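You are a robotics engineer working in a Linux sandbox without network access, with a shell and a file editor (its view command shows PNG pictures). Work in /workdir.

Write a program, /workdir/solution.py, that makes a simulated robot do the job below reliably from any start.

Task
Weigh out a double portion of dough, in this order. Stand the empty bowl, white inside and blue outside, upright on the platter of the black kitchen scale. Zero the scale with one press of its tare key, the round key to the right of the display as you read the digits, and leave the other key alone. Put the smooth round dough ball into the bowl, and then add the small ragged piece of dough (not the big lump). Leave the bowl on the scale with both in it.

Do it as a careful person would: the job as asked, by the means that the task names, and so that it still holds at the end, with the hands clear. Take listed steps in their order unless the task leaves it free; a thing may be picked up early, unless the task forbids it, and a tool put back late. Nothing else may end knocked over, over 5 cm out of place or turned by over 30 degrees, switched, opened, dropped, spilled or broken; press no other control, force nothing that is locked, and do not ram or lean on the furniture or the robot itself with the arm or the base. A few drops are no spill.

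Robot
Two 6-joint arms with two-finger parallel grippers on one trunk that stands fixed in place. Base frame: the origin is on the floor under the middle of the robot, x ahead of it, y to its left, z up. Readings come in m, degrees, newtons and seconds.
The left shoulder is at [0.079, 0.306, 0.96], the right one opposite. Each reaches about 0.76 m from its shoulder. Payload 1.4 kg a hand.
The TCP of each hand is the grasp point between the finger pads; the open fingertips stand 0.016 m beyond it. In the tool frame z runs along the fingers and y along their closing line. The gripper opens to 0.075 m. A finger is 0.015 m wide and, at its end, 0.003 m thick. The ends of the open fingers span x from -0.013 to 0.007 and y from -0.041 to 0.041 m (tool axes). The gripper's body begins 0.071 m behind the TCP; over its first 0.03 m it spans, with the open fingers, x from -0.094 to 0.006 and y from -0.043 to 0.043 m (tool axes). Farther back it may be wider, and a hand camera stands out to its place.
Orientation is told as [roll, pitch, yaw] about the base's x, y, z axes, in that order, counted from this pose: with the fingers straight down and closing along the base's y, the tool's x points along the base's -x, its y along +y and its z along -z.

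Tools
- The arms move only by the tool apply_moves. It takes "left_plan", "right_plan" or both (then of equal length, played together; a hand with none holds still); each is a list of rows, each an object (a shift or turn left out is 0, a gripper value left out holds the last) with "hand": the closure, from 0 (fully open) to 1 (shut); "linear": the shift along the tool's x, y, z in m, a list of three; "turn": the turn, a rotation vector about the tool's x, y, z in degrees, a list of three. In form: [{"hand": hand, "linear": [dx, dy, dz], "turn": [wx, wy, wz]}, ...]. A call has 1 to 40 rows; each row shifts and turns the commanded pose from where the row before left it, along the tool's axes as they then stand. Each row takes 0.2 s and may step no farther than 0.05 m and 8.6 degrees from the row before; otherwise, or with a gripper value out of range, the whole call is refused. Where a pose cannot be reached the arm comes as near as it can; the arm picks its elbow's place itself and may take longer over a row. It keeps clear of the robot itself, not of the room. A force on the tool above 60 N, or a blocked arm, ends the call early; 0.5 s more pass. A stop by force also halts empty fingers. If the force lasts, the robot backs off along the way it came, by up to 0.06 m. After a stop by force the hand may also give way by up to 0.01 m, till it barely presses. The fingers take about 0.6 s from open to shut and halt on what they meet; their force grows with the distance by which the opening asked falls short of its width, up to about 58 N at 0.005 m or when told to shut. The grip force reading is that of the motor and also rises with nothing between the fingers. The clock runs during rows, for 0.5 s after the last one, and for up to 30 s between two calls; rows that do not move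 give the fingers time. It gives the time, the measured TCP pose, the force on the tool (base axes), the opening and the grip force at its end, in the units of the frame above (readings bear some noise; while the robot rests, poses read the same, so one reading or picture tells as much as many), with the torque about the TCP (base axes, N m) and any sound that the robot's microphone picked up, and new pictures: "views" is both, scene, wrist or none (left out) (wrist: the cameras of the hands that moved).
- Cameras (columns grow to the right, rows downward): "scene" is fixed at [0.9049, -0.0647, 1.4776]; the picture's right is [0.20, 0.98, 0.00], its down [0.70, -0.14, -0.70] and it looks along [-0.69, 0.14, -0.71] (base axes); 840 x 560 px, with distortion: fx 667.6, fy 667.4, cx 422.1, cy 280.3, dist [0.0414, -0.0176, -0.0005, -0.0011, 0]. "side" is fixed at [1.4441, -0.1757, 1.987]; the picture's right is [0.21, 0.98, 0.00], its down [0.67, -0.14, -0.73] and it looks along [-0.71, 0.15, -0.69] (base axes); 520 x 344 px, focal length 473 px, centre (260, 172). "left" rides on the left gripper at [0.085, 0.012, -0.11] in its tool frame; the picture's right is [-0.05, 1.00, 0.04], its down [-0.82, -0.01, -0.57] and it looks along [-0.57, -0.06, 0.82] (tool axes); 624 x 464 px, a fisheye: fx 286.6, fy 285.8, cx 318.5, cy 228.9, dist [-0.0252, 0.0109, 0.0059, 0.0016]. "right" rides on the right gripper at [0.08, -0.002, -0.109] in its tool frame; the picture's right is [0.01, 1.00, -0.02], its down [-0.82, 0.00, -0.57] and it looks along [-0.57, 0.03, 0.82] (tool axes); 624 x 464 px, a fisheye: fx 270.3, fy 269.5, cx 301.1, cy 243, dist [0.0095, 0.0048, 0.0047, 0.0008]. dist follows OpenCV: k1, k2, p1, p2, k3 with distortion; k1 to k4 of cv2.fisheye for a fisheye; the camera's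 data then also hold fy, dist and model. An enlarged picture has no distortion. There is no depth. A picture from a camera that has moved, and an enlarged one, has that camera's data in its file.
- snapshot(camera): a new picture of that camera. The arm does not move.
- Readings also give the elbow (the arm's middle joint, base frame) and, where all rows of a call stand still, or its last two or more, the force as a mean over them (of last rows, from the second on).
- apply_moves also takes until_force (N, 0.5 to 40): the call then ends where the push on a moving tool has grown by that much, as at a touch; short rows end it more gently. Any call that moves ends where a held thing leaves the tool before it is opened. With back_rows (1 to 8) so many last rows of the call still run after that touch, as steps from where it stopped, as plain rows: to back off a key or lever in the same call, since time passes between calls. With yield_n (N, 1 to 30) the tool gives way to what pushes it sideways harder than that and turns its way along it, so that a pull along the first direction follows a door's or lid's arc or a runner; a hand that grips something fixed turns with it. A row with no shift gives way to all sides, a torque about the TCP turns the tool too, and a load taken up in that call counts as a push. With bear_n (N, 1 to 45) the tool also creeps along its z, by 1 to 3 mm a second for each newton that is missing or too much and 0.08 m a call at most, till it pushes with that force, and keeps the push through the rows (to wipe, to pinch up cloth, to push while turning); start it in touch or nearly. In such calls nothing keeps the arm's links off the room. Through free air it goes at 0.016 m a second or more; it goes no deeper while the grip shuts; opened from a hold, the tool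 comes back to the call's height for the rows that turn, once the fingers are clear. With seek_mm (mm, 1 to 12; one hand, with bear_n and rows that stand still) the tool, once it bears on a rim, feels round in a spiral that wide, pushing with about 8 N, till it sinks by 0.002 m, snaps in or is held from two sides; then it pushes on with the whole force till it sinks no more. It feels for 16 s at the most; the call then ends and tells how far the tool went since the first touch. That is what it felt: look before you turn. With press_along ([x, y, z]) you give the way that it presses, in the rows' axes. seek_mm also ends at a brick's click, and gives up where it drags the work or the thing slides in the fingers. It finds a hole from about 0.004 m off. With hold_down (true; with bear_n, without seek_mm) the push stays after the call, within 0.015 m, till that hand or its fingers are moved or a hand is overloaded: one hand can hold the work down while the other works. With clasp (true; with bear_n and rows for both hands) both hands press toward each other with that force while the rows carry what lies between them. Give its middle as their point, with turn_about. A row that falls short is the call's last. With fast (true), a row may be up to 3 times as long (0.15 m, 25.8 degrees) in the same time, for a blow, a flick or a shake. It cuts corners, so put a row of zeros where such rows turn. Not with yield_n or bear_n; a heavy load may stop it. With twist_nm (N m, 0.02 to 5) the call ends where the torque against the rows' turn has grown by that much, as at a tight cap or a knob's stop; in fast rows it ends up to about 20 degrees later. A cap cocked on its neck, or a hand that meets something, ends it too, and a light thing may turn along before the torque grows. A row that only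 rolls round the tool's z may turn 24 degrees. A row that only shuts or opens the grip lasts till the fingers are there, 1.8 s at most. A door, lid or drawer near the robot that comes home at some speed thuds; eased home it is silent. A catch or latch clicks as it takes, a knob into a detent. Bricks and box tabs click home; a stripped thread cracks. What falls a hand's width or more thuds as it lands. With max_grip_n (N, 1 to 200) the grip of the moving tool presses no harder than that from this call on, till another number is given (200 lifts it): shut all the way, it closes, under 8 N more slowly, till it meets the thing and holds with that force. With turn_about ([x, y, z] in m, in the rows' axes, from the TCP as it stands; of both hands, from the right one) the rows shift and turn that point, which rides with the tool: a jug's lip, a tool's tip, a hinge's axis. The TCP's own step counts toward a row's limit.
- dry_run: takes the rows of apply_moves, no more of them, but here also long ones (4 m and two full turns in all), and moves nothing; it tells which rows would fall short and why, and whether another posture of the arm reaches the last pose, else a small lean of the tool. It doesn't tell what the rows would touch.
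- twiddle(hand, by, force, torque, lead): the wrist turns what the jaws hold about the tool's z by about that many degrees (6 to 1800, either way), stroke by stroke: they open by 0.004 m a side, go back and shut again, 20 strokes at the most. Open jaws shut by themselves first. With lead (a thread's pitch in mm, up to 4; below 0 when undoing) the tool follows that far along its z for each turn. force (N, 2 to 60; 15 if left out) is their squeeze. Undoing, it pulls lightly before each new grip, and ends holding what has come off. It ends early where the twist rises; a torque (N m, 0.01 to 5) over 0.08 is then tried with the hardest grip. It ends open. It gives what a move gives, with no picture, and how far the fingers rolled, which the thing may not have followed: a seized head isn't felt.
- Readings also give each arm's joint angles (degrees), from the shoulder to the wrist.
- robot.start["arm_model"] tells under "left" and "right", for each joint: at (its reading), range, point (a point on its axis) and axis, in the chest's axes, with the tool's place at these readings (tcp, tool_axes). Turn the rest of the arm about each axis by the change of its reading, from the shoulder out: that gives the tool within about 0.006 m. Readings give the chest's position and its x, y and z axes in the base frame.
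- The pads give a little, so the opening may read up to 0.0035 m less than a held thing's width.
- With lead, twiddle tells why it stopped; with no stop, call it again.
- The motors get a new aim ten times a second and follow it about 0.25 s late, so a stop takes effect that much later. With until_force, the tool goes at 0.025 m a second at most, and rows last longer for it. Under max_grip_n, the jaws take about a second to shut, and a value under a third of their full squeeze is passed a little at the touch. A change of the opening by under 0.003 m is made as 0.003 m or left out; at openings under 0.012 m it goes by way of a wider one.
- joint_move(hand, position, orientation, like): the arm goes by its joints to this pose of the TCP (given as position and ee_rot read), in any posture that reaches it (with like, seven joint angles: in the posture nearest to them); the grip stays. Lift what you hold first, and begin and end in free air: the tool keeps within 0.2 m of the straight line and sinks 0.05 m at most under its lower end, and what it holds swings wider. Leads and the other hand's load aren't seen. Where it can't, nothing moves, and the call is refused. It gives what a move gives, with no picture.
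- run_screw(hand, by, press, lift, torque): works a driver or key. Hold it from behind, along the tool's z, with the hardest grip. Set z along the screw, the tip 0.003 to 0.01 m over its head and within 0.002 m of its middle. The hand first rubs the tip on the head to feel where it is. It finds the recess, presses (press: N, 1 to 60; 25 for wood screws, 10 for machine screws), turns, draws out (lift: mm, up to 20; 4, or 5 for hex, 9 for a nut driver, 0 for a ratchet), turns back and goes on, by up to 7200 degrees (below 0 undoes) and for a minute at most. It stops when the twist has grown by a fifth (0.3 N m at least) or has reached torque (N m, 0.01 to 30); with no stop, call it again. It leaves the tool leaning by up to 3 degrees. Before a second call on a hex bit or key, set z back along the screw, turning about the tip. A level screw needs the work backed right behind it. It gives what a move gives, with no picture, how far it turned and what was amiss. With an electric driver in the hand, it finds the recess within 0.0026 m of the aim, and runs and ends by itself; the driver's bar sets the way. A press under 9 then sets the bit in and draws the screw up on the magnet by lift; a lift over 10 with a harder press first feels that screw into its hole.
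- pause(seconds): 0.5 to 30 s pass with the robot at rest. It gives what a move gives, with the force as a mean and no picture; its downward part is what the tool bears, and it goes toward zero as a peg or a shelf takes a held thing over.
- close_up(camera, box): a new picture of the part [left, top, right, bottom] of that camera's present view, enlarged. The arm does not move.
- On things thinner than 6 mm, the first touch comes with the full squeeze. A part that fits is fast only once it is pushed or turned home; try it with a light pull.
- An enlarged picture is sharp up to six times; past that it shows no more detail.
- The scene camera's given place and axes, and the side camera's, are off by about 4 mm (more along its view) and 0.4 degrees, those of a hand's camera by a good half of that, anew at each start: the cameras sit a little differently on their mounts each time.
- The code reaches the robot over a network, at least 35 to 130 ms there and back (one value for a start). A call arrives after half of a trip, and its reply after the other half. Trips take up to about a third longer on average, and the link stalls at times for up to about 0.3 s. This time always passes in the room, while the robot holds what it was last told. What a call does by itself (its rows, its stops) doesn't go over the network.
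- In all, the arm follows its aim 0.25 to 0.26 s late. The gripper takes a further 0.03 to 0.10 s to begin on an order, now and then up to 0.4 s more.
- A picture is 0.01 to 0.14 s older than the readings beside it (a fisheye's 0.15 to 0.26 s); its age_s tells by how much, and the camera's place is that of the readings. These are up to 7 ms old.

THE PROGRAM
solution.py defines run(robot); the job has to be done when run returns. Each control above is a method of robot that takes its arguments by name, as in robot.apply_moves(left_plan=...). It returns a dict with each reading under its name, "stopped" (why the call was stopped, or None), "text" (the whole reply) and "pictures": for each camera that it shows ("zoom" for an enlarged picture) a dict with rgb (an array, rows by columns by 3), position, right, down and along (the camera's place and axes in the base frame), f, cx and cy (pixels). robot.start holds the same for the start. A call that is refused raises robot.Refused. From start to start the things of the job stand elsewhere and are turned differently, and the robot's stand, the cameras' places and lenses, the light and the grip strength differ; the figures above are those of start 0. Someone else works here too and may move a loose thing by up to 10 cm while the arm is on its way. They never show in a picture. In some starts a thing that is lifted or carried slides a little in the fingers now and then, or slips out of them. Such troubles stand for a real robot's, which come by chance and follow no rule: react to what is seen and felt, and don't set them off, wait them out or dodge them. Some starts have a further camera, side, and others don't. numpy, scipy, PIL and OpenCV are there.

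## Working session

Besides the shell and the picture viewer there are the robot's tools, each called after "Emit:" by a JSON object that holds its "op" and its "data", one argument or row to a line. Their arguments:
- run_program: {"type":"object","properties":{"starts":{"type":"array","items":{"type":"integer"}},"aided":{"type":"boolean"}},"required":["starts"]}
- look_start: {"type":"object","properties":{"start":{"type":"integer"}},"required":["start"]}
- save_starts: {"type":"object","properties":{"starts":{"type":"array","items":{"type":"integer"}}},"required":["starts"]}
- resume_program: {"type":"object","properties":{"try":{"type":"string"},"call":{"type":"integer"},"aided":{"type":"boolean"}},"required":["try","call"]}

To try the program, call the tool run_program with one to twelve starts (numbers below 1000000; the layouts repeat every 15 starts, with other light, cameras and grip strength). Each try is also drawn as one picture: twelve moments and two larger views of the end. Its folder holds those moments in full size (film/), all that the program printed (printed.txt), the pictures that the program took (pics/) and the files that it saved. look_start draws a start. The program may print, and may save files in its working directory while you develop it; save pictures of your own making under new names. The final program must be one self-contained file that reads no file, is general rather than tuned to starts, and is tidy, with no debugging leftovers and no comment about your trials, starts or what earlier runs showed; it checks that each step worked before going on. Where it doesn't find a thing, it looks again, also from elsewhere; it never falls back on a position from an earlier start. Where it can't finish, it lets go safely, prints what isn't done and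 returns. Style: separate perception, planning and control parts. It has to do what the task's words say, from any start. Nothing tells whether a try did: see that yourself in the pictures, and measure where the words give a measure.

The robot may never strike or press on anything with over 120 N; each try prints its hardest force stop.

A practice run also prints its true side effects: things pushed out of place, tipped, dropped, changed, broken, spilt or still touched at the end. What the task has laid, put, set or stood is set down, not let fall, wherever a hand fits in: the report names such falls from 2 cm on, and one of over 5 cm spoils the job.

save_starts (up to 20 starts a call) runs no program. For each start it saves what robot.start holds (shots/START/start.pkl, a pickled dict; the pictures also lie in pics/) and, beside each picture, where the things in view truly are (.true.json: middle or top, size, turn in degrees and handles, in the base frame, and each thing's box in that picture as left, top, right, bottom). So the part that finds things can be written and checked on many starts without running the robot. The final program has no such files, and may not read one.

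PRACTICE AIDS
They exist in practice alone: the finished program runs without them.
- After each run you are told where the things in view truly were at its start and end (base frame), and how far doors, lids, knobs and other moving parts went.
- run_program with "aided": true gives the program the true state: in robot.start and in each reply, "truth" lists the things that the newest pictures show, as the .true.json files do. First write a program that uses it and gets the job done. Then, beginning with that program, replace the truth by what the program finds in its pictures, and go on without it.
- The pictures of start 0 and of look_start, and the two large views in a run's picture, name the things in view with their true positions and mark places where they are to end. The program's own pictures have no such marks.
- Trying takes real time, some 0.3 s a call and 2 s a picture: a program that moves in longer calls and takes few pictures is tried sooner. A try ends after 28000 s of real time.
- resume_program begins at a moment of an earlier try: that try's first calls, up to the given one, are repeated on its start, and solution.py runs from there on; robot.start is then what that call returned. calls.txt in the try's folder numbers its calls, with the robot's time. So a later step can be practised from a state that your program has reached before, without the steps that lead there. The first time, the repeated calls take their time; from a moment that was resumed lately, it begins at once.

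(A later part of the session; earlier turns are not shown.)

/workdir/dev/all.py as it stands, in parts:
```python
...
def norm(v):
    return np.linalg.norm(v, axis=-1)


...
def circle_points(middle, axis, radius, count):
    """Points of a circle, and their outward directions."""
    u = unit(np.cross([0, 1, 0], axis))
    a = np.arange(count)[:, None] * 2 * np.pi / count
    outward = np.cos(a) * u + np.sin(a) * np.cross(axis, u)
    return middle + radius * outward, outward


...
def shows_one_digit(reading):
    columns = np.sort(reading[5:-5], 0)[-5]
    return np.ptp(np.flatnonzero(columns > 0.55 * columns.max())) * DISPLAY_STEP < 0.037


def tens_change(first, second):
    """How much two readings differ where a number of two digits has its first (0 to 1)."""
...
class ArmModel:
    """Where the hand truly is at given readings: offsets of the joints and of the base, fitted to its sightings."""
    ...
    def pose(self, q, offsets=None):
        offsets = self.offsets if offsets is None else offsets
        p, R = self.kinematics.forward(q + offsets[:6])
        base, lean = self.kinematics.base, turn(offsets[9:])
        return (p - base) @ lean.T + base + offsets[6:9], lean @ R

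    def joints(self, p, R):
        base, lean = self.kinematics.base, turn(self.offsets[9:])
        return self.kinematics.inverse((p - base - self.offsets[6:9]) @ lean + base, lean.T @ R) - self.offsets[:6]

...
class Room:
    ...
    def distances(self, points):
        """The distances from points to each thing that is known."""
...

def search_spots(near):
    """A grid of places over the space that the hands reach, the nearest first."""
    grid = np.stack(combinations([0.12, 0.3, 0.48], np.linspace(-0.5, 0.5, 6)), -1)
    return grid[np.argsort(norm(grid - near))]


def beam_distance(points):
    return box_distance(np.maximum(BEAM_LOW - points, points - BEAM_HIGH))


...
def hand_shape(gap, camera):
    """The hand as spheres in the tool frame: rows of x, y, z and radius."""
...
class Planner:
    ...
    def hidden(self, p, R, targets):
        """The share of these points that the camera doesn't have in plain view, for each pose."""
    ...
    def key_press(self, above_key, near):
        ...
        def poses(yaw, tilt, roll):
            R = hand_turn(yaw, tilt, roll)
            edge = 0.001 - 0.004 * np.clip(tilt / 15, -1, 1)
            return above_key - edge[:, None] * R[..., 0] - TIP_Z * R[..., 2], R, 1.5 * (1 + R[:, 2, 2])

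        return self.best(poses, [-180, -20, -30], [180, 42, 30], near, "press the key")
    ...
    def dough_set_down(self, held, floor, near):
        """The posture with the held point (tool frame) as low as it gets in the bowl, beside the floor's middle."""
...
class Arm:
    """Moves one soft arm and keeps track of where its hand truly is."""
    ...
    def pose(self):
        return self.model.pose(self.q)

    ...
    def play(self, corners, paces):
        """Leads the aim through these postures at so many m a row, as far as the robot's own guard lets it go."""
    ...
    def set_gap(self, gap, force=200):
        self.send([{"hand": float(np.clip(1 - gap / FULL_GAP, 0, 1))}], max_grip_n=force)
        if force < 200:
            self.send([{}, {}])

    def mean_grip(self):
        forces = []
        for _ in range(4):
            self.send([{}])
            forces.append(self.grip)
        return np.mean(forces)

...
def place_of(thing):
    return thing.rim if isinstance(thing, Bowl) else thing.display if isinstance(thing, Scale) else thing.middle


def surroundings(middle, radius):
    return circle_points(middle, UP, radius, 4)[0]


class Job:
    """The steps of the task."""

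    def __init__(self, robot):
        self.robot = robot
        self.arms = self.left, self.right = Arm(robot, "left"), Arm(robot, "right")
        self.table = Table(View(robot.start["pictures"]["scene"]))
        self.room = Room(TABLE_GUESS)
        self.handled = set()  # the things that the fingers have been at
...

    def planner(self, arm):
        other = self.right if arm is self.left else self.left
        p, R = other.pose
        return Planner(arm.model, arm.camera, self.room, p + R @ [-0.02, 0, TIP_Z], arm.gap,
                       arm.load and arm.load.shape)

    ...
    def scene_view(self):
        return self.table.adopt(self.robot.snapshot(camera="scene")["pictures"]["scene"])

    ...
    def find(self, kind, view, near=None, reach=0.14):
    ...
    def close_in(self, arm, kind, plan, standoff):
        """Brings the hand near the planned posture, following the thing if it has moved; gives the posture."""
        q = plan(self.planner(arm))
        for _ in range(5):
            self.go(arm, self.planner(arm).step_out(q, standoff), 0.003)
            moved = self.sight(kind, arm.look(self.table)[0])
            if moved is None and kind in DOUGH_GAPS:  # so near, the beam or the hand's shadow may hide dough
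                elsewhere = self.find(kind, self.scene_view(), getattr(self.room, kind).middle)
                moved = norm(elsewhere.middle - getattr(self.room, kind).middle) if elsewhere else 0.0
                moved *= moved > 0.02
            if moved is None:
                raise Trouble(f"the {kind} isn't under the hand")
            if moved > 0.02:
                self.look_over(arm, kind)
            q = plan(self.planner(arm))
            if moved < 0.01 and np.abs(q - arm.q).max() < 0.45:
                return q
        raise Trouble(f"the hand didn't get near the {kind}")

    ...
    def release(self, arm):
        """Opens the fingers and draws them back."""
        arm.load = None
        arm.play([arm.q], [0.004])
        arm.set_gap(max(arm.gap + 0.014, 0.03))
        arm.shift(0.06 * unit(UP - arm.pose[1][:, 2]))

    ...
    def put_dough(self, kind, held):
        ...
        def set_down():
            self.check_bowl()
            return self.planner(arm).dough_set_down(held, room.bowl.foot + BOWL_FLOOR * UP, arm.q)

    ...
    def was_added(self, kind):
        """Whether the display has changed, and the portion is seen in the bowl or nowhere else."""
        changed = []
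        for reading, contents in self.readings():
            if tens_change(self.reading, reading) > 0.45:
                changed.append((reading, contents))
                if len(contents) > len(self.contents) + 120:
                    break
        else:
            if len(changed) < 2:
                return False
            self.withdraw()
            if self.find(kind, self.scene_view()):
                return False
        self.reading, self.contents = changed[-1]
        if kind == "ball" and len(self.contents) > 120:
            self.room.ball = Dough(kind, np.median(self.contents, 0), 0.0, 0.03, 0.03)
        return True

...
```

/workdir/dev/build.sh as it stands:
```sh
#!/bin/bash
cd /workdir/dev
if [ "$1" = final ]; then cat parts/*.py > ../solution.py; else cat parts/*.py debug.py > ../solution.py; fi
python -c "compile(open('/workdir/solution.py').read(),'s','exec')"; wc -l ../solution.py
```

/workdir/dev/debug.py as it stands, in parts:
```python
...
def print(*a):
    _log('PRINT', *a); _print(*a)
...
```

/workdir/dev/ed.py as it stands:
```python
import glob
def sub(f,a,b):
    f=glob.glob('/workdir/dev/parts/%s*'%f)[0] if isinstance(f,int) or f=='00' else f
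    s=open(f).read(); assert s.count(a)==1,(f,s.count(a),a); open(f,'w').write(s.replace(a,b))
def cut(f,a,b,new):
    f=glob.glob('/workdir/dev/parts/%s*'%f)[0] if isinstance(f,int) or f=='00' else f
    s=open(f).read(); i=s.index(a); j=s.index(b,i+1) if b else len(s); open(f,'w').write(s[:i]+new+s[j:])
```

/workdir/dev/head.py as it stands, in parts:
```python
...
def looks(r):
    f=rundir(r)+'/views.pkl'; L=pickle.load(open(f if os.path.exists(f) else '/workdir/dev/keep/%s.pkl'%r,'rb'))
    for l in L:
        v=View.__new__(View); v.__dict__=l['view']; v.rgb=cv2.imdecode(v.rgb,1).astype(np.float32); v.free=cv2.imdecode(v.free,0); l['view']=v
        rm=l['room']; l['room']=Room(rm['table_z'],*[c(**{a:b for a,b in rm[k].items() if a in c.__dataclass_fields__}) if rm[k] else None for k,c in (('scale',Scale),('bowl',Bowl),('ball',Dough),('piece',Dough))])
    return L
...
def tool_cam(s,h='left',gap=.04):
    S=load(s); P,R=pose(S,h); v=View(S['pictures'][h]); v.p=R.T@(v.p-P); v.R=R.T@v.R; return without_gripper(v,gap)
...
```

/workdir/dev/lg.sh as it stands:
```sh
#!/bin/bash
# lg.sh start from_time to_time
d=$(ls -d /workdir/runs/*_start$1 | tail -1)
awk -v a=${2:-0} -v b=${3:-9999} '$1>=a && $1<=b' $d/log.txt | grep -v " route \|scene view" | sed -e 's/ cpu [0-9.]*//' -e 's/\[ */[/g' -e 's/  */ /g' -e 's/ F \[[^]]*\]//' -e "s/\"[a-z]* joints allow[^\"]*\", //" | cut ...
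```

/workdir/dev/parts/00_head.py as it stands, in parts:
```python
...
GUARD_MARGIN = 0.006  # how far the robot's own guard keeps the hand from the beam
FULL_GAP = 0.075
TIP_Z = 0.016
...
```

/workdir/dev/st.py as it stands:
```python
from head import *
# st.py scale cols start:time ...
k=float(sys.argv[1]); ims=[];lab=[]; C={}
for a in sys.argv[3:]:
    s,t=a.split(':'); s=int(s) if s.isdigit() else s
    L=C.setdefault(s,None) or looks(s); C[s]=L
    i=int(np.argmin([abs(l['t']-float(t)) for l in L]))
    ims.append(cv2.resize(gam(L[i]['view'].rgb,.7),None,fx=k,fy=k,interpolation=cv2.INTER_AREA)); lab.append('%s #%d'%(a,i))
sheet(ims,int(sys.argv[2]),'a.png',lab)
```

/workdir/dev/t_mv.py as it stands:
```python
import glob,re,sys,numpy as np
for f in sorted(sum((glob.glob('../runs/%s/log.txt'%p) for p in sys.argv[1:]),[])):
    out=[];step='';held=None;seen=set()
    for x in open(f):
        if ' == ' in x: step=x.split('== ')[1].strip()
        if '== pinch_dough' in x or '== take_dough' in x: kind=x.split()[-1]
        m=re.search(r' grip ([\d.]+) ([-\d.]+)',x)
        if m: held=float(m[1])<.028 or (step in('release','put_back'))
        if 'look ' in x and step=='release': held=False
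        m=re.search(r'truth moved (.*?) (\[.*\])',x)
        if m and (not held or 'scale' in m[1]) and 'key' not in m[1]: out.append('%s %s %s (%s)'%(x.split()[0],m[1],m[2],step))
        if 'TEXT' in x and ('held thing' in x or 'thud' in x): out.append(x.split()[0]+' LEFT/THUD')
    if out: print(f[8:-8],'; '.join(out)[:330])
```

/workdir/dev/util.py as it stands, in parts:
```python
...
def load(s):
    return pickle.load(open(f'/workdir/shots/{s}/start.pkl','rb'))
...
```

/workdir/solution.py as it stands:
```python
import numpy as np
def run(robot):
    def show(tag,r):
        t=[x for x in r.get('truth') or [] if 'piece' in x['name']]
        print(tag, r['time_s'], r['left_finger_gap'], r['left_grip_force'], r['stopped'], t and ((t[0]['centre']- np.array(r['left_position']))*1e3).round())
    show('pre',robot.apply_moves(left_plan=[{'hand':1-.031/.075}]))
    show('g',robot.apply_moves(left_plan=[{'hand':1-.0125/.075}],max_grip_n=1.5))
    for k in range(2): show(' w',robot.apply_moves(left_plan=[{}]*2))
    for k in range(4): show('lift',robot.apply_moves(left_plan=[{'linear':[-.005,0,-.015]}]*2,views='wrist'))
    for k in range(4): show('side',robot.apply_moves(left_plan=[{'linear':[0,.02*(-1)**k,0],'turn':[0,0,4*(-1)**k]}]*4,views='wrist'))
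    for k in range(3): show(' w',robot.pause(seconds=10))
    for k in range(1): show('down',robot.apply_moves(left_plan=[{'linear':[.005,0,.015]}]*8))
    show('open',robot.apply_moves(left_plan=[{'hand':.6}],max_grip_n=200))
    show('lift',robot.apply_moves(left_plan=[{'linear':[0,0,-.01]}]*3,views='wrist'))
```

```bash
cd /workdir/dev; python t_mv.py '031*' | cut -c1-200; grep -h "plan set the dough" ../runs/031_*/log.txt | awk 'NR%2==0' | sed 's/.*ypr/ypr/; s/  */ /g; s/cpu.*//'
```

```text
031_start43 31.3 cereal bowl [0.576, -0.118, 0.746] (look_over bowl)
031_start45 34.2 cereal bowl [0.438, -0.048, 0.756] (look_over bowl)
031_start46 27.7 cereal bowl [0.281, -0.329, 0.751] (look_over bowl)
031_start47 31.1 cereal bowl [0.586, -0.107, 0.759] (look_over bowl)
031_start49 33.6 cereal bowl [0.569, -0.117, 0.748] (look_over bowl)
031_start50 37.1 cereal bowl [0.486, -0.078, 0.759] (look_over bowl)
031_start51 23.4 cereal bowl [0.599, -0.153, 0.752] (look_over bowl); 55.3 cereal bowl [0.604, -0.153, 0.752] (look_over bowl)
031_start52 32.2 cereal bowl [0.568, -0.14, 0.751] (look_over bowl)
031_start53 32.8 cereal bowl [0.552, -0.135, 0.758] (look_over bowl)
031_start54 27.2 cereal bowl [0.265, -0.305, 0.745] (look_over bowl)
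031_start55 28.8 cereal bowl [0.361, -0.354, 0.751] (look_over bowl)
ypr [-4 -5 0] clear [ 45 112 213 23 88 9 210 219 108 129] 
ypr [-75 1 0] clear [ 40 158 231 18 82 1 12 305 104 119] 
ypr [-46 -7 0] clear [ 46 55 96 24 89 10 231 103 110 107] 
ypr [-100 -5 0] clear [ 42 51 96 20 101 2 5 88 108 110] 
ypr [-68 -5 0] clear [ 44 195 254 22 99 6 201 368 108 100] 
ypr [-19 -3 0] clear [ 42 147 232 20 72 0 2 283 109 95] 
ypr [-55 -6 0] clear [ 44 213 268 22 99 9 200 419 108 96] 
ypr [28 1 0] clear [ 42 190 267 20 119 1 8 382 104 64] 
ypr [-59 -5 0] clear [ 45 154 190 23 99 9 186 293 109 136] 
ypr [26 1 0] clear [ 40 108 178 18 71 0 5 208 104 124] 
ypr [-74 -5 0] clear [ 44 153 220 22 100 8 192 283 109 129] 
ypr [-20 0 0] clear [ 39 111 183 17 80 0 4 207 103 111] 
ypr [-64 -3 0] clear [ 44 172 225 22 99 9 198 323 110 118] 
ypr [42 0 0] clear [ 40 130 221 18 70 0 6 268 108 122] 
ypr [-56 -4 0] clear [ 44 185 239 22 92 7 193 358 106 115] 
ypr [-41 -3 0] clear [ 43 182 233 21 70 0 4 352 109 109] 
ypr [-29 -8 0] clear [ 43 85 77 21 94 6 215 154 109 75] 
ypr [-53 -4 0] clear [ 42 92 43 20 115 0 2 173 109 50] 
ypr [-23 -7 0] clear [ 45 71 89 23 90 8 226 140 109 74] 
ypr [-75 -2 0] clear [ 43 100 42 21 108 1 7 190 110 51] 
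```

```bash
cd /workdir/dev; cat > e9.py <<'E'
from ed import *
sub(70,'''    def planner(self, arm):''','''    def planner(self, arm, gap=None):''')
sub(70,'''p + R @ [-0.02, 0, TIP_Z], arm.gap,''','''p + R @ [-0.02, 0, TIP_Z], gap or arm.gap,''')
sub(70,'''self.planner(arm).dough_set_down(''','''self.planner(arm, RELEASE_GAP).dough_set_down(''')
sub('00','FULL_GAP = 0.075','FULL_GAP, RELEASE_GAP = 0.075, 0.03')
sub(70,'''        arm.load = None
        arm.play([arm.q], [0.004])
        arm.set_gap(max(arm.gap + 0.014, 0.03))
''','''        arm.let_go()
''')
sub(70,'''        arm.load = None
        arm.play([arm.q], [0.004])
        arm.set_gap(0.035)
''','''        arm.let_go()
''')
sub(60,'''    def mean_grip(self):''','''    def let_go(self):
        """Takes the push off the load, then opens the fingers."""
        self.load = None
        with contextlib.suppress(Slipped):
            self.play([self.q], [0.004])
        self.set_gap(RELEASE_GAP)

    def mean_grip(self):''')
sub(70,'''            if tens_change(self.reading, reading) > 0.45:''','''            if tens_change(self.reading, reading) > 0.47 and not shows_one_digit(reading):''')
sub(70,'''"""Whether the display has changed, and''','''"""Whether the display's tens have changed, and''')
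sub(70,'''            if moved is None and kind in DOUGH_GAPS:  # so near, the beam or the hand's shadow may hide dough
                elsewhere = self.find(kind, self.scene_view(), getattr(self.room, kind).middle)
                moved = norm(elsewhere.middle - getattr(self.room, kind).middle) if elsewhere else 0.0
''','''            if moved is None and kind != "bowl":  # so near, the beam or the hand's shadow may hide it
                known = place_of(getattr(self.room, kind))
                elsewhere = self.find(kind, self.scene_view(), known)
                moved = norm(place_of(elsewhere) - known) if elsewhere else 0.0
''')
sub(50,'''            return above_key - edge[:, None] * R[..., 0] - TIP_Z * R[..., 2], R, 1.5 * (1 + R[:, 2, 2])
''','''            p = above_key - edge[:, None] * R[..., 0] - TIP_Z * R[..., 2]
            return p, R, 1.5 * (1 + R[:, 2, 2]) + self.hidden(p + 0.02 * UP, R, surroundings(above_key, 0.02))
''')
cut(70,'def surroundings','class Job','')
sub(50,'''def search_spots(near):''','''def surroundings(middle, radius):
    return circle_points(middle, UP, radius, 4)[0]


def search_spots(near):''')
E
python e9.py; ./build.sh
```

```text
1850 ../solution.py
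```

Emit:
{"op": "run_program", "data": {
  "starts": [30,50,56,57,58,61,62,63,64,65],
  "aided": true
}}

```text
start 30: the program ran to its end; ended at 148 s after 113 calls; force stops 0; side effects: none; picture: runs/034_start30/film.png
truly, at the start (base frame, m): cereal bowl middle [0.435, -0.046, 0.754], turned 123.0 degrees; scale platter top [0.288, 0.179, 0.748], turned -136.0 degrees; tare key middle [0.183, 0.221, 0.741], slid to -0.0 (shut 0.0, open 0.002); dough ball middle [0.09, 0.335, 0.733]; torn dough piece middle [0.171, 0.392, 0.728]; power key middle [0.251, 0.286, 0.741], slid to -0.0 (shut 0.0, open 0.002); kitchen scale middle [0.268, 0.201, 0.734], turned -136.0 degrees; dough lump middle [0.356, 0.603, 0.746]; dough tray middle [0.382, 0.583, 0.729], turned 128.0 degrees
truly, at the end (base frame, m): cereal bowl middle [0.29, 0.181, 0.782], turned -162.0 degrees; scale platter top [0.288, 0.179, 0.748], turned -136.0 degrees; dough ball middle [0.09, 0.335, 0.733]; torn dough piece middle [0.171, 0.392, 0.728]; power key middle [0.251, 0.286, 0.741], slid to -0.0 (shut 0.0, open 0.002); kitchen scale middle [0.268, 0.201, 0.734], turned -136.0 degrees; dough lump middle [0.356, 0.603, 0.746]; dough tray middle [0.382, 0.583, 0.729], turned 128.0 degrees
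truly, parts that move: tare key slides from 0 (shut) to 2 (open) mm: -0 at the start, -0 to 1.5 on the way, -0 at the end; power key slides from 0 (shut) to 2 (open) mm: -0 at the start, -0 to -0 on the way, -0 at the end
Trouble: there is no room for the hand to take the dough ball.
Trouble: there is no room for the hand to take the dough ball.
Trouble: there is no room for the hand to take the dough ball.
Not done: putting the dough ball into the bowl; adding the ragged piece of dough.

start 50: the program ran to its end; ended at 200 s after 151 calls; force stops 0; side effects: none; picture: runs/034_start50/film.png
truly, at the start (base frame, m): cereal bowl middle [0.481, -0.076, 0.758], turned -134.0 degrees; scale platter top [0.375, 0.173, 0.751], turned -129.0 degrees; tare key middle [0.265, 0.201, 0.744], slid to -0.0 (shut 0.0, open 0.002); dough ball middle [0.176, 0.33, 0.736]; torn dough piece middle [0.258, 0.386, 0.731]; power key middle [0.324, 0.275, 0.744], slid to -0.0 (shut 0.0, open 0.002); kitchen scale middle [0.352, 0.192, 0.737], turned -129.0 degrees; dough lump middle [0.445, 0.595, 0.749]; dough tray middle [0.47, 0.575, 0.732], turned 127.0 degrees
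truly, at the end (base frame, m): cereal bowl middle [0.373, 0.171, 0.785], turned -84.0 degrees; scale platter top [0.377, 0.173, 0.751], turned -129.0 degrees; tare key middle [0.267, 0.201, 0.744], slid to -0.0 (shut 0.0, open 0.002); dough ball middle [0.375, 0.162, 0.772]; torn dough piece middle [0.383, 0.199, 0.774]; power key middle [0.325, 0.274, 0.744], slid to -0.0 (shut 0.0, open 0.002); kitchen scale middle [0.353, 0.192, 0.737], turned -129.0 degrees; dough lump middle [0.445, 0.595, 0.749]; dough tray middle [0.47, 0.575, 0.732], turned 127.0 degrees
truly, parts that move: tare key slides from 0 (shut) to 2 (open) mm: -0 at the start, -0 to 1.5 on the way, -0 at the end; power key slides from 0 (shut) to 2 (open) mm: -0 at the start, -0 to -0 on the way, -0 at the end
Done: the bowl stands on the zeroed scale with both portions of dough in it.

start 56: the program ran to its end; ended at 205 s after 156 calls; force stops 0; side effects: none; picture: runs/034_start56/film.png
truly, at the start (base frame, m): cereal bowl middle [0.488, -0.06, 0.759], turned 51.0 degrees; scale platter top [0.341, 0.231, 0.753], turned -144.0 degrees; tare key middle [0.243, 0.288, 0.746], slid to -0.0 (shut 0.0, open 0.002); dough ball middle [0.149, 0.39, 0.738]; torn dough piece middle [0.23, 0.448, 0.733]; power key middle [0.319, 0.343, 0.746], slid to -0.0 (shut 0.0, open 0.002); kitchen scale middle [0.324, 0.256, 0.739], turned -144.0 degrees; dough lump middle [0.413, 0.661, 0.751]; dough tray middle [0.439, 0.642, 0.733], turned 128.0 degrees
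truly, at the end (base frame, m): cereal bowl middle [0.339, 0.228, 0.787], turned 109.0 degrees; scale platter top [0.341, 0.231, 0.753], turned -144.0 degrees; tare key middle [0.243, 0.288, 0.746], slid to -0.0 (shut 0.0, open 0.002); dough ball middle [0.344, 0.235, 0.774]; torn dough piece middle [0.349, 0.207, 0.773]; power key middle [0.319, 0.343, 0.746], slid to -0.0 (shut 0.0, open 0.002); kitchen scale middle [0.324, 0.256, 0.739], turned -144.0 degrees; dough lump middle [0.413, 0.661, 0.751]; dough tray middle [0.439, 0.642, 0.733], turned 128.0 degrees
truly, parts that move: tare key slides from 0 (shut) to 2 (open) mm: -0 at the start, -0 to 1.5 on the way, -0 at the end; power key slides from 0 (shut) to 2 (open) mm: -0 at the start, -0 to -0 on the way, -0 at the end
Done: the bowl stands on the zeroed scale with both portions of dough in it.

start 57: the program ran to its end; ended at 192 s after 209 calls; force stops 0; side effects: dough ball is still touched; picture: runs/034_start57/film.png
truly, at the start (base frame, m): cereal bowl middle [0.547, 0.019, 0.76], turned 168.0 degrees; scale platter top [0.37, 0.191, 0.754], turned -137.0 degrees; tare key middle [0.265, 0.234, 0.747], slid to -0.0 (shut 0.0, open 0.002); dough ball middle [0.147, 0.316, 0.738]; torn dough piece middle [0.218, 0.386, 0.734]; power key middle [0.334, 0.299, 0.747], slid to -0.0 (shut 0.0, open 0.002); kitchen scale middle [0.35, 0.213, 0.74], turned -137.0 degrees; dough lump middle [0.364, 0.625, 0.752]; dough tray middle [0.392, 0.61, 0.734], turned 138.0 degrees
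truly, at the end (base frame, m): cereal bowl middle [0.364, 0.192, 0.788], turned -128.0 degrees; scale platter top [0.366, 0.194, 0.754], turned -137.0 degrees; tare key middle [0.261, 0.237, 0.747], slid to -0.0 (shut 0.0, open 0.002); dough ball middle [0.137, 0.318, 0.739]; torn dough piece middle [0.218, 0.386, 0.734]; power key middle [0.33, 0.302, 0.747], slid to -0.0 (shut 0.0, open 0.002); kitchen scale middle [0.346, 0.216, 0.74], turned -137.0 degrees; dough lump middle [0.364, 0.625, 0.752]; dough tray middle [0.392, 0.61, 0.734], turned 138.0 degrees
truly, parts that move: tare key slides from 0 (shut) to 2 (open) mm: -0 at the start, -0 to 1.5 on the way, -0 at the end; power key slides from 0 (shut) to 2 (open) mm: -0 at the start, -0 to -0 on the way, -0 at the end
Trouble: the left arm was held up on its way.
Trouble: the left arm was held up on its way.
Trouble: the left arm was held up on its way.
Trouble: the left arm was held up on its way.
Trouble: the left arm was held up on its way.
Trouble: the left arm was held up on its way.
Trouble: the left arm was held up on its way.
Not done: putting the dough ball into the bowl; adding the ragged piece of dough.

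start 58: the program ran to its end; ended at 203 s after 158 calls; force stops 0; side effects: none; picture: runs/034_start58/film.png
truly, at the start (base frame, m): cereal bowl middle [0.571, -0.117, 0.744], turned -122.0 degrees; scale platter top [0.388, 0.102, 0.738], turned -131.0 degrees; tare key middle [0.279, 0.134, 0.731], slid to -0.0 (shut 0.0, open 0.002); dough ball middle [0.182, 0.246, 0.722]; torn dough piece middle [0.259, 0.309, 0.718]; power key middle [0.341, 0.205, 0.731], slid to -0.0 (shut 0.0, open 0.002); kitchen scale middle [0.365, 0.121, 0.724], turned -131.0 degrees; dough lump middle [0.429, 0.533, 0.736]; dough tray middle [0.455, 0.515, 0.718], turned 132.0 degrees
truly, at the end (base frame, m): cereal bowl middle [0.386, 0.102, 0.772], turned -94.0 degrees; scale platter top [0.388, 0.102, 0.738], turned -131.0 degrees; tare key middle [0.279, 0.134, 0.731], slid to -0.0 (shut 0.0, open 0.002); dough ball middle [0.392, 0.091, 0.758]; torn dough piece middle [0.391, 0.126, 0.758]; power key middle [0.341, 0.205, 0.731], slid to -0.0 (shut 0.0, open 0.002); dough lump middle [0.429, 0.533, 0.736]; dough tray middle [0.455, 0.515, 0.718], turned 132.0 degrees; kitchen scale middle [0.365, 0.121, 0.724], turned -131.0 degrees
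truly, parts that move: tare key slides from 0 (shut) to 2 (open) mm: -0 at the start, -0 to 1.5 on the way, -0 at the end; power key slides from 0 (shut) to 2 (open) mm: -0 at the start, -0 to -0 on the way, -0 at the end
Done: the bowl stands on the zeroed scale with both portions of dough in it.

start 61: the program ran to its end; ended at 230 s after 180 calls; force stops 0; side effects: none; picture: runs/034_start61/film.png
truly, at the start (base frame, m): cereal bowl middle [0.281, -0.326, 0.75], turned 104.0 degrees; scale platter top [0.293, -0.077, 0.744], turned 169.0 degrees; tare key middle [0.267, 0.034, 0.737], slid to -0.0 (shut 0.0, open 0.002); dough ball middle [0.279, 0.186, 0.729]; torn dough piece middle [0.377, 0.168, 0.724]; power key middle [0.359, 0.015, 0.737], slid to -0.0 (shut 0.0, open 0.002); kitchen scale middle [0.299, -0.047, 0.73], turned 169.0 degrees
truly, at the end (base frame, m): cereal bowl middle [0.295, -0.077, 0.778], turned 114.0 degrees; scale platter top [0.293, -0.077, 0.744], turned 169.0 degrees; tare key middle [0.267, 0.034, 0.737], slid to -0.0 (shut 0.0, open 0.002); dough ball middle [0.306, -0.082, 0.765]; torn dough piece middle [0.281, -0.054, 0.765]; ball tray middle [0.589, -0.326, 0.725], turned 84.0 degrees; kitchen scale middle [0.299, -0.047, 0.73], turned 169.0 degrees; power key middle [0.359, 0.015, 0.737], slid to -0.0 (shut 0.0, open 0.002)
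truly, parts that move: tare key slides from 0 (shut) to 2 (open) mm: -0 at the start, -0 to 1.2 on the way, -0 at the end; power key slides from 0 (shut) to 2 (open) mm: -0 at the start, -0 to -0 on the way, -0 at the end
Done: the bowl stands on the zeroed scale with both portions of dough in it.

start 62: the program ran to its end; ended at 196 s after 162 calls; force stops 0; side effects: none; picture: runs/034_start62/film.png
truly, at the start (base frame, m): cereal bowl middle [0.583, -0.106, 0.759], turned 115.0 degrees; scale platter top [0.384, 0.07, 0.753], turned -147.0 degrees; tare key middle [0.288, 0.13, 0.746], slid to -0.0 (shut 0.0, open 0.002); dough ball middle [0.169, 0.208, 0.737]; torn dough piece middle [0.242, 0.276, 0.733]; power key middle [0.366, 0.182, 0.746], slid to -0.0 (shut 0.0, open 0.002); kitchen scale middle [0.367, 0.095, 0.739], turned -147.0 degrees; dough lump middle [0.397, 0.51, 0.751]; dough tray middle [0.425, 0.494, 0.733], turned 136.0 degrees
truly, at the end (base frame, m): cereal bowl middle [0.383, 0.07, 0.787], turned 129.0 degrees; scale platter top [0.384, 0.07, 0.753], turned -147.0 degrees; tare key middle [0.288, 0.13, 0.746], slid to -0.0 (shut 0.0, open 0.002); dough ball middle [0.387, 0.075, 0.774]; torn dough piece middle [0.391, 0.041, 0.775]; dough lump middle [0.397, 0.51, 0.751]; dough tray middle [0.425, 0.494, 0.733], turned 136.0 degrees; power key middle [0.366, 0.182, 0.746], slid to -0.0 (shut 0.0, open 0.002); kitchen scale middle [0.367, 0.095, 0.739], turned -147.0 degrees
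truly, parts that move: tare key slides from 0 (shut) to 2 (open) mm: -0 at the start, -0 to 1.5 on the way, -0 at the end; power key slides from 0 (shut) to 2 (open) mm: -0 at the start, -0 to -0 on the way, -0 at the end
Done: the bowl stands on the zeroed scale with both portions of dough in it.

start 63: the program ran to its end; ended at 246 s after 186 calls; force stops 0; side effects: none; picture: runs/034_start63/film.png
truly, at the start (base frame, m): cereal bowl middle [0.556, 0.033, 0.763], turned 46.0 degrees; scale platter top [0.351, 0.244, 0.757], turned -129.0 degrees; tare key middle [0.241, 0.273, 0.75], slid to -0.0 (shut 0.0, open 0.002); dough ball middle [0.142, 0.404, 0.741]; torn dough piece middle [0.222, 0.462, 0.737]; power key middle [0.301, 0.346, 0.75], slid to -0.0 (shut 0.0, open 0.002); kitchen scale middle [0.328, 0.263, 0.743], turned -129.0 degrees; dough lump middle [0.405, 0.675, 0.755]; dough tray middle [0.43, 0.656, 0.737], turned 129.0 degrees
truly, at the end (base frame, m): cereal bowl middle [0.355, 0.242, 0.791], turned 105.0 degrees; scale platter top [0.351, 0.244, 0.757], turned -129.0 degrees; tare key middle [0.241, 0.273, 0.75], slid to -0.0 (shut 0.0, open 0.002); dough ball middle [0.364, 0.225, 0.778]; torn dough piece middle [0.344, 0.257, 0.775]; power key middle [0.301, 0.346, 0.75], slid to -0.0 (shut 0.0, open 0.002); kitchen scale middle [0.328, 0.263, 0.743], turned -129.0 degrees; dough lump middle [0.405, 0.675, 0.755]; dough tray middle [0.43, 0.656, 0.737], turned 129.0 degrees
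truly, parts that move: tare key slides from 0 (shut) to 2 (open) mm: -0 at the start, -0 to 1.5 on the way, -0 at the end; power key slides from 0 (shut) to 2 (open) mm: -0 at the start, -0 to -0 on the way, -0 at the end
Trouble: the dough ball stayed on the table.
Done: the bowl stands on the zeroed scale with both portions of dough in it.

start 64: the program ran to its end; ended at 218 s after 169 calls; force stops 0; side effects: none; picture: runs/034_start64/film.png
truly, at the start (base frame, m): cereal bowl middle [0.565, -0.116, 0.746], turned 129.0 degrees; scale platter top [0.442, 0.05, 0.74], turned -139.0 degrees; tare key middle [0.338, 0.097, 0.733], slid to -0.0 (shut 0.0, open 0.002); dough ball middle [0.221, 0.201, 0.725]; torn dough piece middle [0.296, 0.267, 0.72]; power key middle [0.409, 0.159, 0.733], slid to -0.0 (shut 0.0, open 0.002); kitchen scale middle [0.422, 0.073, 0.726], turned -139.0 degrees
truly, at the end (base frame, m): cereal bowl middle [0.442, 0.051, 0.774], turned 151.0 degrees; scale platter top [0.442, 0.05, 0.74], turned -139.0 degrees; tare key middle [0.338, 0.097, 0.733], slid to -0.0 (shut 0.0, open 0.002); dough ball middle [0.447, 0.046, 0.758]; torn dough piece middle [0.463, 0.026, 0.769]; dough lump middle [0.459, 0.495, 0.738]; dough tray middle [0.486, 0.478, 0.72], turned 134.0 degrees; power key middle [0.409, 0.159, 0.733], slid to -0.0 (shut 0.0, open 0.002); kitchen scale middle [0.422, 0.073, 0.726], turned -139.0 degrees
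truly, parts that move: tare key slides from 0 (shut) to 2 (open) mm: -0 at the start, -0 to 1.5 on the way, -0 at the end; power key slides from 0 (shut) to 2 (open) mm: -0 at the start, -0 to -0 on the way, -0 at the end
Done: the bowl stands on the zeroed scale with both portions of dough in it.

start 65: the program ran to its end; ended at 196 s after 156 calls; force stops 0; side effects: none; picture: runs/034_start65/film.png
truly, at the start (base frame, m): cereal bowl middle [0.481, -0.076, 0.758], turned -134.0 degrees; scale platter top [0.375, 0.173, 0.751], turned -129.0 degrees; tare key middle [0.265, 0.201, 0.744], slid to -0.0 (shut 0.0, open 0.002); dough ball middle [0.176, 0.33, 0.736]; torn dough piece middle [0.258, 0.386, 0.731]; power key middle [0.324, 0.275, 0.744], slid to -0.0 (shut 0.0, open 0.002); kitchen scale middle [0.352, 0.192, 0.737], turned -129.0 degrees; dough lump middle [0.445, 0.595, 0.749]; dough tray middle [0.471, 0.575, 0.732], turned 127.0 degrees
truly, at the end (base frame, m): cereal bowl middle [0.376, 0.171, 0.785], turned -86.0 degrees; scale platter top [0.376, 0.173, 0.751], turned -129.0 degrees; tare key middle [0.265, 0.201, 0.744], slid to -0.0 (shut 0.0, open 0.002); dough ball middle [0.378, 0.163, 0.771]; torn dough piece middle [0.405, 0.169, 0.779]; power key middle [0.324, 0.275, 0.744], slid to -0.0 (shut 0.0, open 0.002); kitchen scale middle [0.352, 0.192, 0.737], turned -129.0 degrees; dough lump middle [0.445, 0.595, 0.749]; dough tray middle [0.471, 0.575, 0.732], turned 127.0 degrees
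truly, parts that move: tare key slides from 0 (shut) to 2 (open) mm: -0 at the start, -0 to 1.5 on the way, -0 at the end; power key slides from 0 (shut) to 2 (open) mm: -0 at the start, -0 to -0 on the way, -0 at the end
Done: the bowl stands on the zeroed scale with both portions of dough in it.
```

```bash
cd /workdir/dev; d=../runs/034_start57; n=$(grep -n "== add_dough" $d/log.txt | head -1 | cut -d: -f1); tail -n +$n $d/log.txt | head -42 | sed -e 's/ cpu [0-9.]*//' -e 's/\[ */[/g' -e 's/  */ /g' | cut -c1-230; echo; ./lg.sh 37 112 140
```

```text
 89.3 #88 == add_dough ball
 89.3 #88 == take_dough ball
 91.4 #89 grip 0.0414 0.1
 91.4 #89 == look_over ball
 91.4 #89 plan look [-39 -3 139 40 12 77] ypr [-114 -13 0] clear [100 39 119 81 163 35 166 217 65 162 91]
 91.4 #89 route 1
 94.2 #91 arrived [0.2 -0.6 0.9] F [2.3, -2.8, 0.5] gap 0.0414 0.0
 95.0 #92 look 9 left ok area 0.054 jump [0.2 0.1 0.1] tcp [239.4 164.6 118. ]
 95.0 #92 find ball hand [146.4 315.5 740.1] err [-0.6 -0.5 2.1] score 1.91
 95.0 #92 == pinch_dough ball
 95.0 #92 plan take the dough ball [6 41 136 38 -1 2] ypr [5 35 0] clear [4 13 14 6 28 31 7 14 20 12 98]
 95.0 #92 route 5
107.2 #96 arrived [-2.6 0.1 -0.2] F [0.3, -0.6, 0.9] gap 0.0414 0.0
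108.0 #97 look 10 left ok area 0.036 jump [3.6 -0. -0.2] tcp [167.8 316. 45.3]
108.0 #97 find ball hand NONE
108.0 #98 scene view
108.0 #98 find ball scene NONE
108.0 #98 plan take the dough ball [6 41 137 37 -2 2] ypr [5 35 -1] clear [3 14 13 6 26 30 7 14 14 10 96]
108.0 #98 route 2
115.2 #106 arrived [6.8 -2.2 6.7] F [5.2, 5.1, 20.2] gap 0.0412 0.0
115.2 #106 depth -1.2 [1.9 3.3 17.2]
116.0 #107 truth moved dough ball [0.147, 0.312, 0.738] None
116.0 #107 grip 0.0322 0.0
117.9 #108 truth moved dough ball [0.146, 0.306, 0.738] None
118.9 #109 grip 0.0179 1.7
122.0 #113 == draw_out ball
124.9 #115 truth moved dough ball [0.144, 0.324, 0.738] None
124.9 #115 TEXT ["left joints allow a turn about the tool's z of: [40.0, -30.0]", 'stopped in row 10 (left hand): the held thing left the tool; the commanded pose is now the measured one']
126.6 #117 truth moved dough ball [0.143, 0.321, 0.738] None
126.6 #117 grip 0.0407 0.0
126.6 #117 == look_over ball
126.6 #117 plan look [25 32 108 53 9 -37] ypr [65 17 0] clear [74 139 160 60 65 88 156 101 260 112 85]
126.6 #117 route 2
131.3 #119 arrived [-5.4 -2.4 -6.6] F [-3.4, -1.6, -1.4] gap 0.0407 0.1
132.1 #120 look 11 left ok area 0.129 jump [0.3 -1.2 -1.6] tcp [328.6 369.2 82.8]
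132.1 #120 find ball hand [141.9 320.1 740.1] err [-1.1 -0.9 2.1] score 0.89
132.1 #120 == pinch_dough ball
132.1 #120 plan take the dough ball [6 40 137 37 -2 5] ypr [1 35 -1] clear [3 12 12 8 27 31 8 13 12 10 95]
132.1 #120 route 2
139.2 #124 arrived [-2.3 0.3 0.3] F [0.7, -1.2, -2.0] gap 0.0407 0.0
140.0 #125 look 12 left ok area 0.037 jump [0.7 0.5 0.5] tcp [166.9 321.3 41.7]
140.0 #125 find ball hand NONE

123.2 #98 arrived [-2.6 0.7 0.1] gap 0.0412 0.1
124.0 #99 look 10 left ok area 0.037 jump [3. -2.8 1. ] tcp [196.6 241.6 45.3]
124.0 #99 find ball hand [172.7 231.3 725.4] err [0.7 -2.7 -2.6] score 1.92
124.0 #99 plan take the dough ball [5 36 145 24 17 -38] ypr [44 31 1] clear [8 7 40 56 74 104 6 13 0 23 75]
124.0 #100 DRY left hand would fall short: row 11, 12 (row 11: the arm would meet the robot's body; short by 0.004 m and 0.0 degrees; no clear posture reaches the last po
128.5 #102 DRY left hand would fall short: row 3 (row 3: the arm would meet the robot's body; short by 0.008 m and 0.0 degrees; no clear posture reaches the last pose fro
129.6 #103 TEXT ["left hand out of reach, approached as far as the arm can: row 2 (row 2: the arm would meet the robot's body; short by 0.004 m and 0.0 degrees)", "left j
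129.6 #104 DRY left hand would fall short: row 1, 2, 3 (row 1: the arm would meet the robot's body; short by 0.003 m and 1.0 degrees; no clear posture reaches the last po
130.6 #106 DRY left hand would fall short: row 1, 2, 3 (row 1: the arm would meet the robot's body; short by 0.003 m and 1.0 degrees; no clear posture reaches the last po
131.5 #107 arrived [8.2 5. 5.5] gap 0.0412 0.0
131.5 #107 depth -5.5 [1.3 1.8 21.5]
132.7 #108 grip 0.033 0.0
134.0 #109 grip 0.0301 0.0
134.8 #110 grip 0.0272 0.1
135.6 #111 grip 0.022 0.5
136.4 #112 grip 0.022 0.2
136.4 #112 == draw_out ball
138.9 #114 truth moved dough ball [0.189, 0.232, 0.729] None
138.9 #114 at tip [210.9 235.2 16.3] miss [1.1 0.4 0.9] ball [0.189, 0.232, 0.729]
139.9 #115 truth moved dough ball [0.178, 0.238, 0.728] None
139.9 #115 grip 0.0409 0.0
139.9 #115 == look_over ball
139.9 #115 plan look [2 20 131 43 9 -34] ypr [33 18 0] clear [74 62 75 68 80 85 64 60 120 111 109]
```

```bash
cd /workdir/dev; d=../runs/034_start57; awk '$1>=140 && $1<=175' $d/log.txt | head -34 | sed -e 's/ cpu [0-9.]*//' -e 's/\[ */[/g' -e 's/  */ /g' | cut -c1-200; python - <<'E'
from head import *
L=looks(57); F=pickle.load(open('/workdir/runs/034_start57/joints.pkl','rb'))
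for l in L[9:13]: print(l['t'],np.degrees(l['offsets'][:6]).round(1),(l['offsets'][6:9]*1e3).round(1),np.degrees(l['offsets'][9:]).round(2),l['z'],l['cam'][0])
for f in F:
    if 108<f[1]<116 or 140<f[1]<170: print(f[1],np.degrees(f[3]).round(1),np.degrees(f[2]-f[3]).round(1))
E
python st.py .7 3 57:108 57:132 57:140
```

```text
140.0 #125 look 12 left ok area 0.037 jump [0.7 0.5 0.5] tcp [166.9 321.3 41.7]
140.0 #125 find ball hand NONE
140.0 #126 scene view
140.0 #126 find ball scene NONE
140.0 #126 plan take the dough ball [6 40 138 37 -2 5] ypr [1 35 -2] clear [3 12 13 9 27 32 8 13 10 10 94]
140.0 #126 route 2
144.0 #129 DRY left hand would fall short: row 2 (row 2: the arm would meet the robot's body; short by 0.004 m and 0.0 degrees; no clear posture reaches the last pose from here; it does with the tool 
145.8 #132 TEXT ["left hand out of reach, approached as far as the arm can: row 2 (row 2: the arm would meet the robot's body; short by 0.003 m and 0.0 degrees)", "left joints allow a turn about the t
145.8 #133 DRY left hand would fall short: row 1, 2 (row 1: the arm would meet the robot's body; short by 0.006 m and 1.0 degrees; no clear posture reaches the last pose from here; it does with the to
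146.7 #134 arrived [4.8 -0.6 6. ] F [5.2, 0.7, 14.3] gap 0.0407 0.1
146.7 #134 depth -0.5 [0.5 1.1 16.5]
147.6 #135 grip 0.0315 0.0
149.2 #136 truth moved dough ball [0.137, 0.318, 0.738] None
150.3 #137 TEXT ["left joints allow a turn about the tool's z of: [0.0, 0.0]", 'stopped in row 2 (left hand): the held thing left the tool; the commanded pose is now the measured one']
150.3 #137 grip 0.0163 2.1
153.4 #141 == draw_out ball
153.4 #142 DRY left hand would fall short: row 1 (row 1: the arm would meet the robot's body; short by 0.008 m and 2.0 degrees; another posture of the arm reaches the last pose)
154.2 #144 DRY left hand would fall short: row 1 (row 1: the arm would meet the robot's body; short by 0.003 m and 0.0 degrees; no clear posture reaches the last pose from here; it does with the tool 
155.0 #145 PRINT Trouble: the left arm was held up on its way.
155.0 #145 == withdraw
155.0 #145 route 2
155.0 #146 DRY left hand would fall short: row 1 (row 1: the arm would meet the robot's body; short by 0.004 m and 1.0 degrees; another posture of the arm reaches the last pose)
155.9 #148 DRY left hand would fall short: row 1 (row 1: the arm would meet the robot's body; short by 0.003 m and 0.0 degrees; no clear posture reaches the last pose from here; it does with the tool 
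156.7 #149 == search bowl
156.7 #150 scene view
156.7 #150 find bowl scene [363.3 193.4 823.6] err [-0.7 1.4 35.6] score 1.00
156.7 #150 == search scale
156.7 #151 scene view
156.7 #151 find scale scene [264.7 235.4 749.6] err [3.7 -1.6 2.6] score 1.90
156.7 #151 == add_dough ball
156.7 #151 == readings
156.7 #151 plan look [-23 23 91 63 0 12] ypr [-34 -3 0] clear [173 208 176 151 179 85 299 291 411 235 59]
156.7 #151 route 6
156.7 #152 DRY left hand would fall short: row 1 (row 1: the arm would meet the robot's body; short by 0.004 m and 1.0 degrees; another posture of the arm reaches the last pose)
95.0 [ 0.2  0.7 -0.5  0.5  0.4 -1.1] [-1.7  2.1  1.7] [ 0.02 -0.03  0.06] 0.7275898805872464 [ 0.0854  0.0171 -0.1084]
108.0 [ 0.5  0.8 -1.1  1.1  1.3 -0.9] [-1.2  3.1 -0.5] [ 0.2  -0.4   0.12] 0.7275898805872464 [ 0.0851  0.0174 -0.1086]
132.1 [ 0.3  0.8 -0.5  0.4  1.2 -1. ] [-0.5  3.1  0.1] [ 0.18 -0.38  0.07] 0.7275898805872464 [ 0.085   0.0174 -0.1086]
140.0 [ 0.4  0.7 -0.9  0.9  1.2 -1. ] [-0.8  3.3 -0.3] [ 0.19 -0.28  0.1 ] 0.7275898805872464 [ 0.0849  0.0175 -0.1085]
112.0 [  5.8  39.  135.5  39.6  -0.8   2.3] [ 0.4  1.9  1.4 -2.9 -1.1 -0.3]
113.2 [  6.   39.  135.8  39.3  -0.5   2.7] [ 0.1  3.4  2.1 -2.9 -2.2 -0.8]
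114.2 [  6.   39.  135.8  39.3  -0.4   2.6] [-0.3  3.7  2.1 -2.8 -2.2 -0.7]
115.2 [  6.   39.  135.8  39.3  -0.4   2.6] [-0.5  3.8  2.1 -2.9 -2.3 -0.6]
144.0 [  6.   38.9 136.6  39.2  -1.9   5.5] [ 0.2  1.7  1.3 -2.9 -0.8 -0.6]
144.8 [  6.   38.8 136.7  39.2  -1.9   5.6] [ 0.3  1.7  1.  -0.7 -0.9 -0.7]
145.8 [  6.1  38.9 136.8  38.9  -1.8   5.6] [ 0.1  3.   1.8 -2.7 -1.4 -0.7]
146.7 [  6.1  38.9 136.8  38.9  -1.8   5.6] [ 0.1  3.   1.8 -2.7 -1.4 -0.7]
154.2 [  6.2  40.9 138.4  37.4  -2.4   5.1] [-0.   1.   0.2 -1.1 -0.7 -0.3]
155.0 [  6.2  40.9 138.4  37.4  -2.4   5.1] [-0.   1.   0.2 -1.1 -0.7 -0.3]
155.9 [  6.2  40.9 138.4  37.4  -2.4   5.1] [-0.   1.   0.2 -1.1 -0.7 -0.3]
156.7 [  6.2  40.9 138.4  37.4  -2.4   5.1] [-0.   1.   0.2 -1.1 -0.7 -0.3]
160.1 [  6.2  40.9 138.4  37.4  -2.4   5.1] [-0.   1.   0.2 -1.1 -0.7 -0.3]
160.9 [  6.2  40.9 138.4  37.4  -2.4   5.1] [-0.   1.   0.2 -1.1 -0.7 -0.3]
161.8 [  6.2  40.9 138.4  37.4  -2.4   5.1] [-0.   1.   0.2 -1.1 -0.7 -0.3]
162.6 [  6.2  40.9 138.4  37.4  -2.4   5.1] [-0.   1.   0.2 -1.1 -0.7 -0.3]
165.8 [  6.2  40.9 138.4  37.4  -2.4   5.1] [-0.   1.   0.2 -1.1 -0.7 -0.3]
166.7 [  6.2  40.9 138.4  37.4  -2.4   5.1] [-0.   1.   0.2 -1.1 -0.7 -0.3]
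167.5 [  6.2  40.9 138.4  37.4  -2.4   5.1] [-0.   1.   0.2 -1.1 -0.7 -0.3]
168.4 [  6.2  40.9 138.4  37.4  -2.4   5.1] [-0.   1.   0.2 -1.1 -0.7 -0.3]
```

View /workdir/view/a.png

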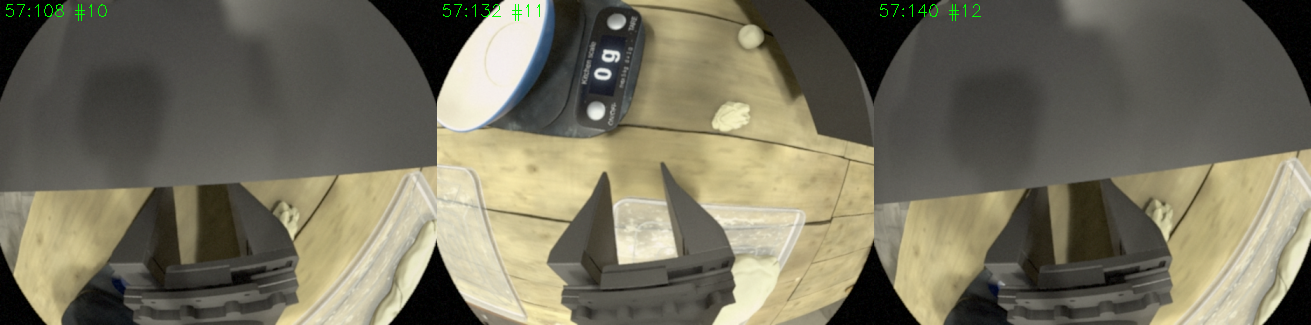

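```bash
cd /workdir/dev; cat > t_ct.py <<'E'
from head import *
L=looks(57); F=pickle.load(open('/workdir/runs/034_start57/joints.pkl','rb'))
for li,t in ((10,115.2),(12,146.7),(12,154.2)):
    l=L[li]; f=min(F,key=lambda f:abs(f[1]-t)); m=ArmModel(1); m.offsets=l['offsets']; q=f[3]; e=f[2]-q
    tau=-(e-np.clip(e,-Arm.FRICTION,Arm.FRICTION))*Arm.STIFFNESS
    cam=tool_cam(57); cam.p,cam.R=l['cam']; sh=hand_shape(f[4],cam)
    P,R=m.pose(q+1e-4*np.eye(7,6)); W=P[:,None]+sh[:,:3]@R.transpose(0,2,1); J=(W[:6]-W[6])/1e-4
    w=1/(Arm.FRICTION*Arm.STIFFNESS)
    res=[]
    for i in range(len(sh)):
        x=np.linalg.lstsq(J[:,i]*w[:,None],tau*w,rcond=None)[0]; res.append((norm((J[:,i]@x-tau)*w),i,x))
    print(t,tau)
    for r,i,x in sorted(res,key=lambda r:r[0])[:5]: print('  ',round(r,2),(sh[i]*1e3).round(),x.round(),((W[6,i]-[0,0,l['z']])*1e3).round())
    for name,d in (('beam',beam_distance(W[6]-m.offsets[6:9])),('table',W[6,:,2]-l['z']),('scale',l['room'].distances(W[6])[0]),('piece',l['room'].distances(W[6])[-1])):
        i=(d-sh[:,3]).argmin(); print('  ',name,round((d-sh[:,3])[i]*1e3,1),(sh[i]*1e3).round(),round(res[i][0],2),res[i][2].round(),((W[6,i]-[0,0,l['z']])*1e3).round())
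print(L[10]['truth']['kitchen scale'])
E
python t_ct.py
```

```text
115.2 [ 0.4156 -3.6923 -2.0998  0.6836  0.4674  0.0231]
   1.1 [-33. -30. -16.   0.] [ 7.  1. 14.] [197. 288.  21.]
   1.14 [-26. -28. -11.   0.] [ 8.  1. 14.] [188. 289.  21.]
   1.14 [-26. -28. -11.   0.] [ 8.  1. 14.] [188. 289.  21.]
   1.18 [ -2. -35. -79.   8.] [ 8.  2. 12.] [207. 285.  91.]
   1.21 [-39. -32. -22.   0.] [ 7.  1. 15.] [205. 286.  22.]
   beam 16.1 [  7.  39. -39.   0.] 7.75 [ 5. -4.  8.] [170. 355.  60.]
   table 9.0 [-5. 24. 16.  0.] 5.08 [ 7. -3. 11.] [151. 336.   9.]
   scale 0.1 [-90. -45. -53.   0.] 3.61 [ 3.  3. 18.] [266. 279.  19.]
   piece 19.9 [-65.  40. -43.   0.] 7.32 [ 3. -5. 11.] [232. 362.  23.]
146.7 [-0.     -2.6977 -1.7791  0.6322  0.2521  0.039 ]
   0.39 [-32. -20. -53.   0.] [ 6.  0. 12.] [209. 303.  52.]
   0.4 [-34. -20. -17.   0.] [ 6.  1. 12.] [190. 301.  21.]
   0.4 [-22. -20. -53.   0.] [ 6.  0. 12.] [201. 303.  57.]
   0.45 [-26. -20. -11.   0.] [ 6.  0. 12.] [180. 301.  21.]
   0.45 [-26. -20. -11.   0.] [ 6.  0. 12.] [180. 301.  21.]
   beam 13.2 [  7.  42. -48.   0.] 5.91 [ 5. -3.  7.] [172. 365.  68.]
   table 8.9 [-5. 23. 16.  0.] 3.25 [ 6. -2. 10.] [146. 342.   9.]
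   scale 6.2 [-90. -44. -53.   0.] 3.75 [ 2.  3. 13.] [258. 280.  19.]
   piece 17.0 [-65.  40. -43.   0.] 4.69 [ 3. -4. 11.] [228. 363.  22.]
154.2 [-0.     -0.3297 -0.      0.2277  0.093  -0.    ]
   0.15 [  7. -32. -53.   0.] [ 1. -0.  2.] [165. 290.  69.]
   0.15 [  7. -32. -53.   0.] [ 1. -0.  2.] [165. 290.  69.]
   0.15 [  7. -32. -53.   0.] [ 1. -0.  2.] [165. 290.  69.]
   0.16 [  7. -30. -48.   0.] [ 1. -0.  2.] [162. 292.  65.]
   0.16 [  7. -30. -48.   0.] [ 1. -0.  2.] [162. 292.  65.]
   beam 5.5 [  7.  32. -53.   0.] 1.31 [ 0. -1.  1.] [162. 354.  67.]
   table 5.7 [-5. 11. 16.  0.] 0.57 [ 1. -1.  2.] [131. 330.   6.]
   scale 11.7 [-86. -35. -79.   8.] 1.07 [-0.  0.  3.] [255. 291.  34.]
   piece 21.8 [-80.  32. -53.   0.] 0.86 [-0. -1.  2.] [232. 356.  15.]
{'name': 'kitchen scale', 'centre': [0.35, 0.213, 0.74], 'size': [0.16, 0.212, 0.028], 'yaw': -137.0, 'tilt': 0, 'foot_top_z': [0.726, 0.754]}
```

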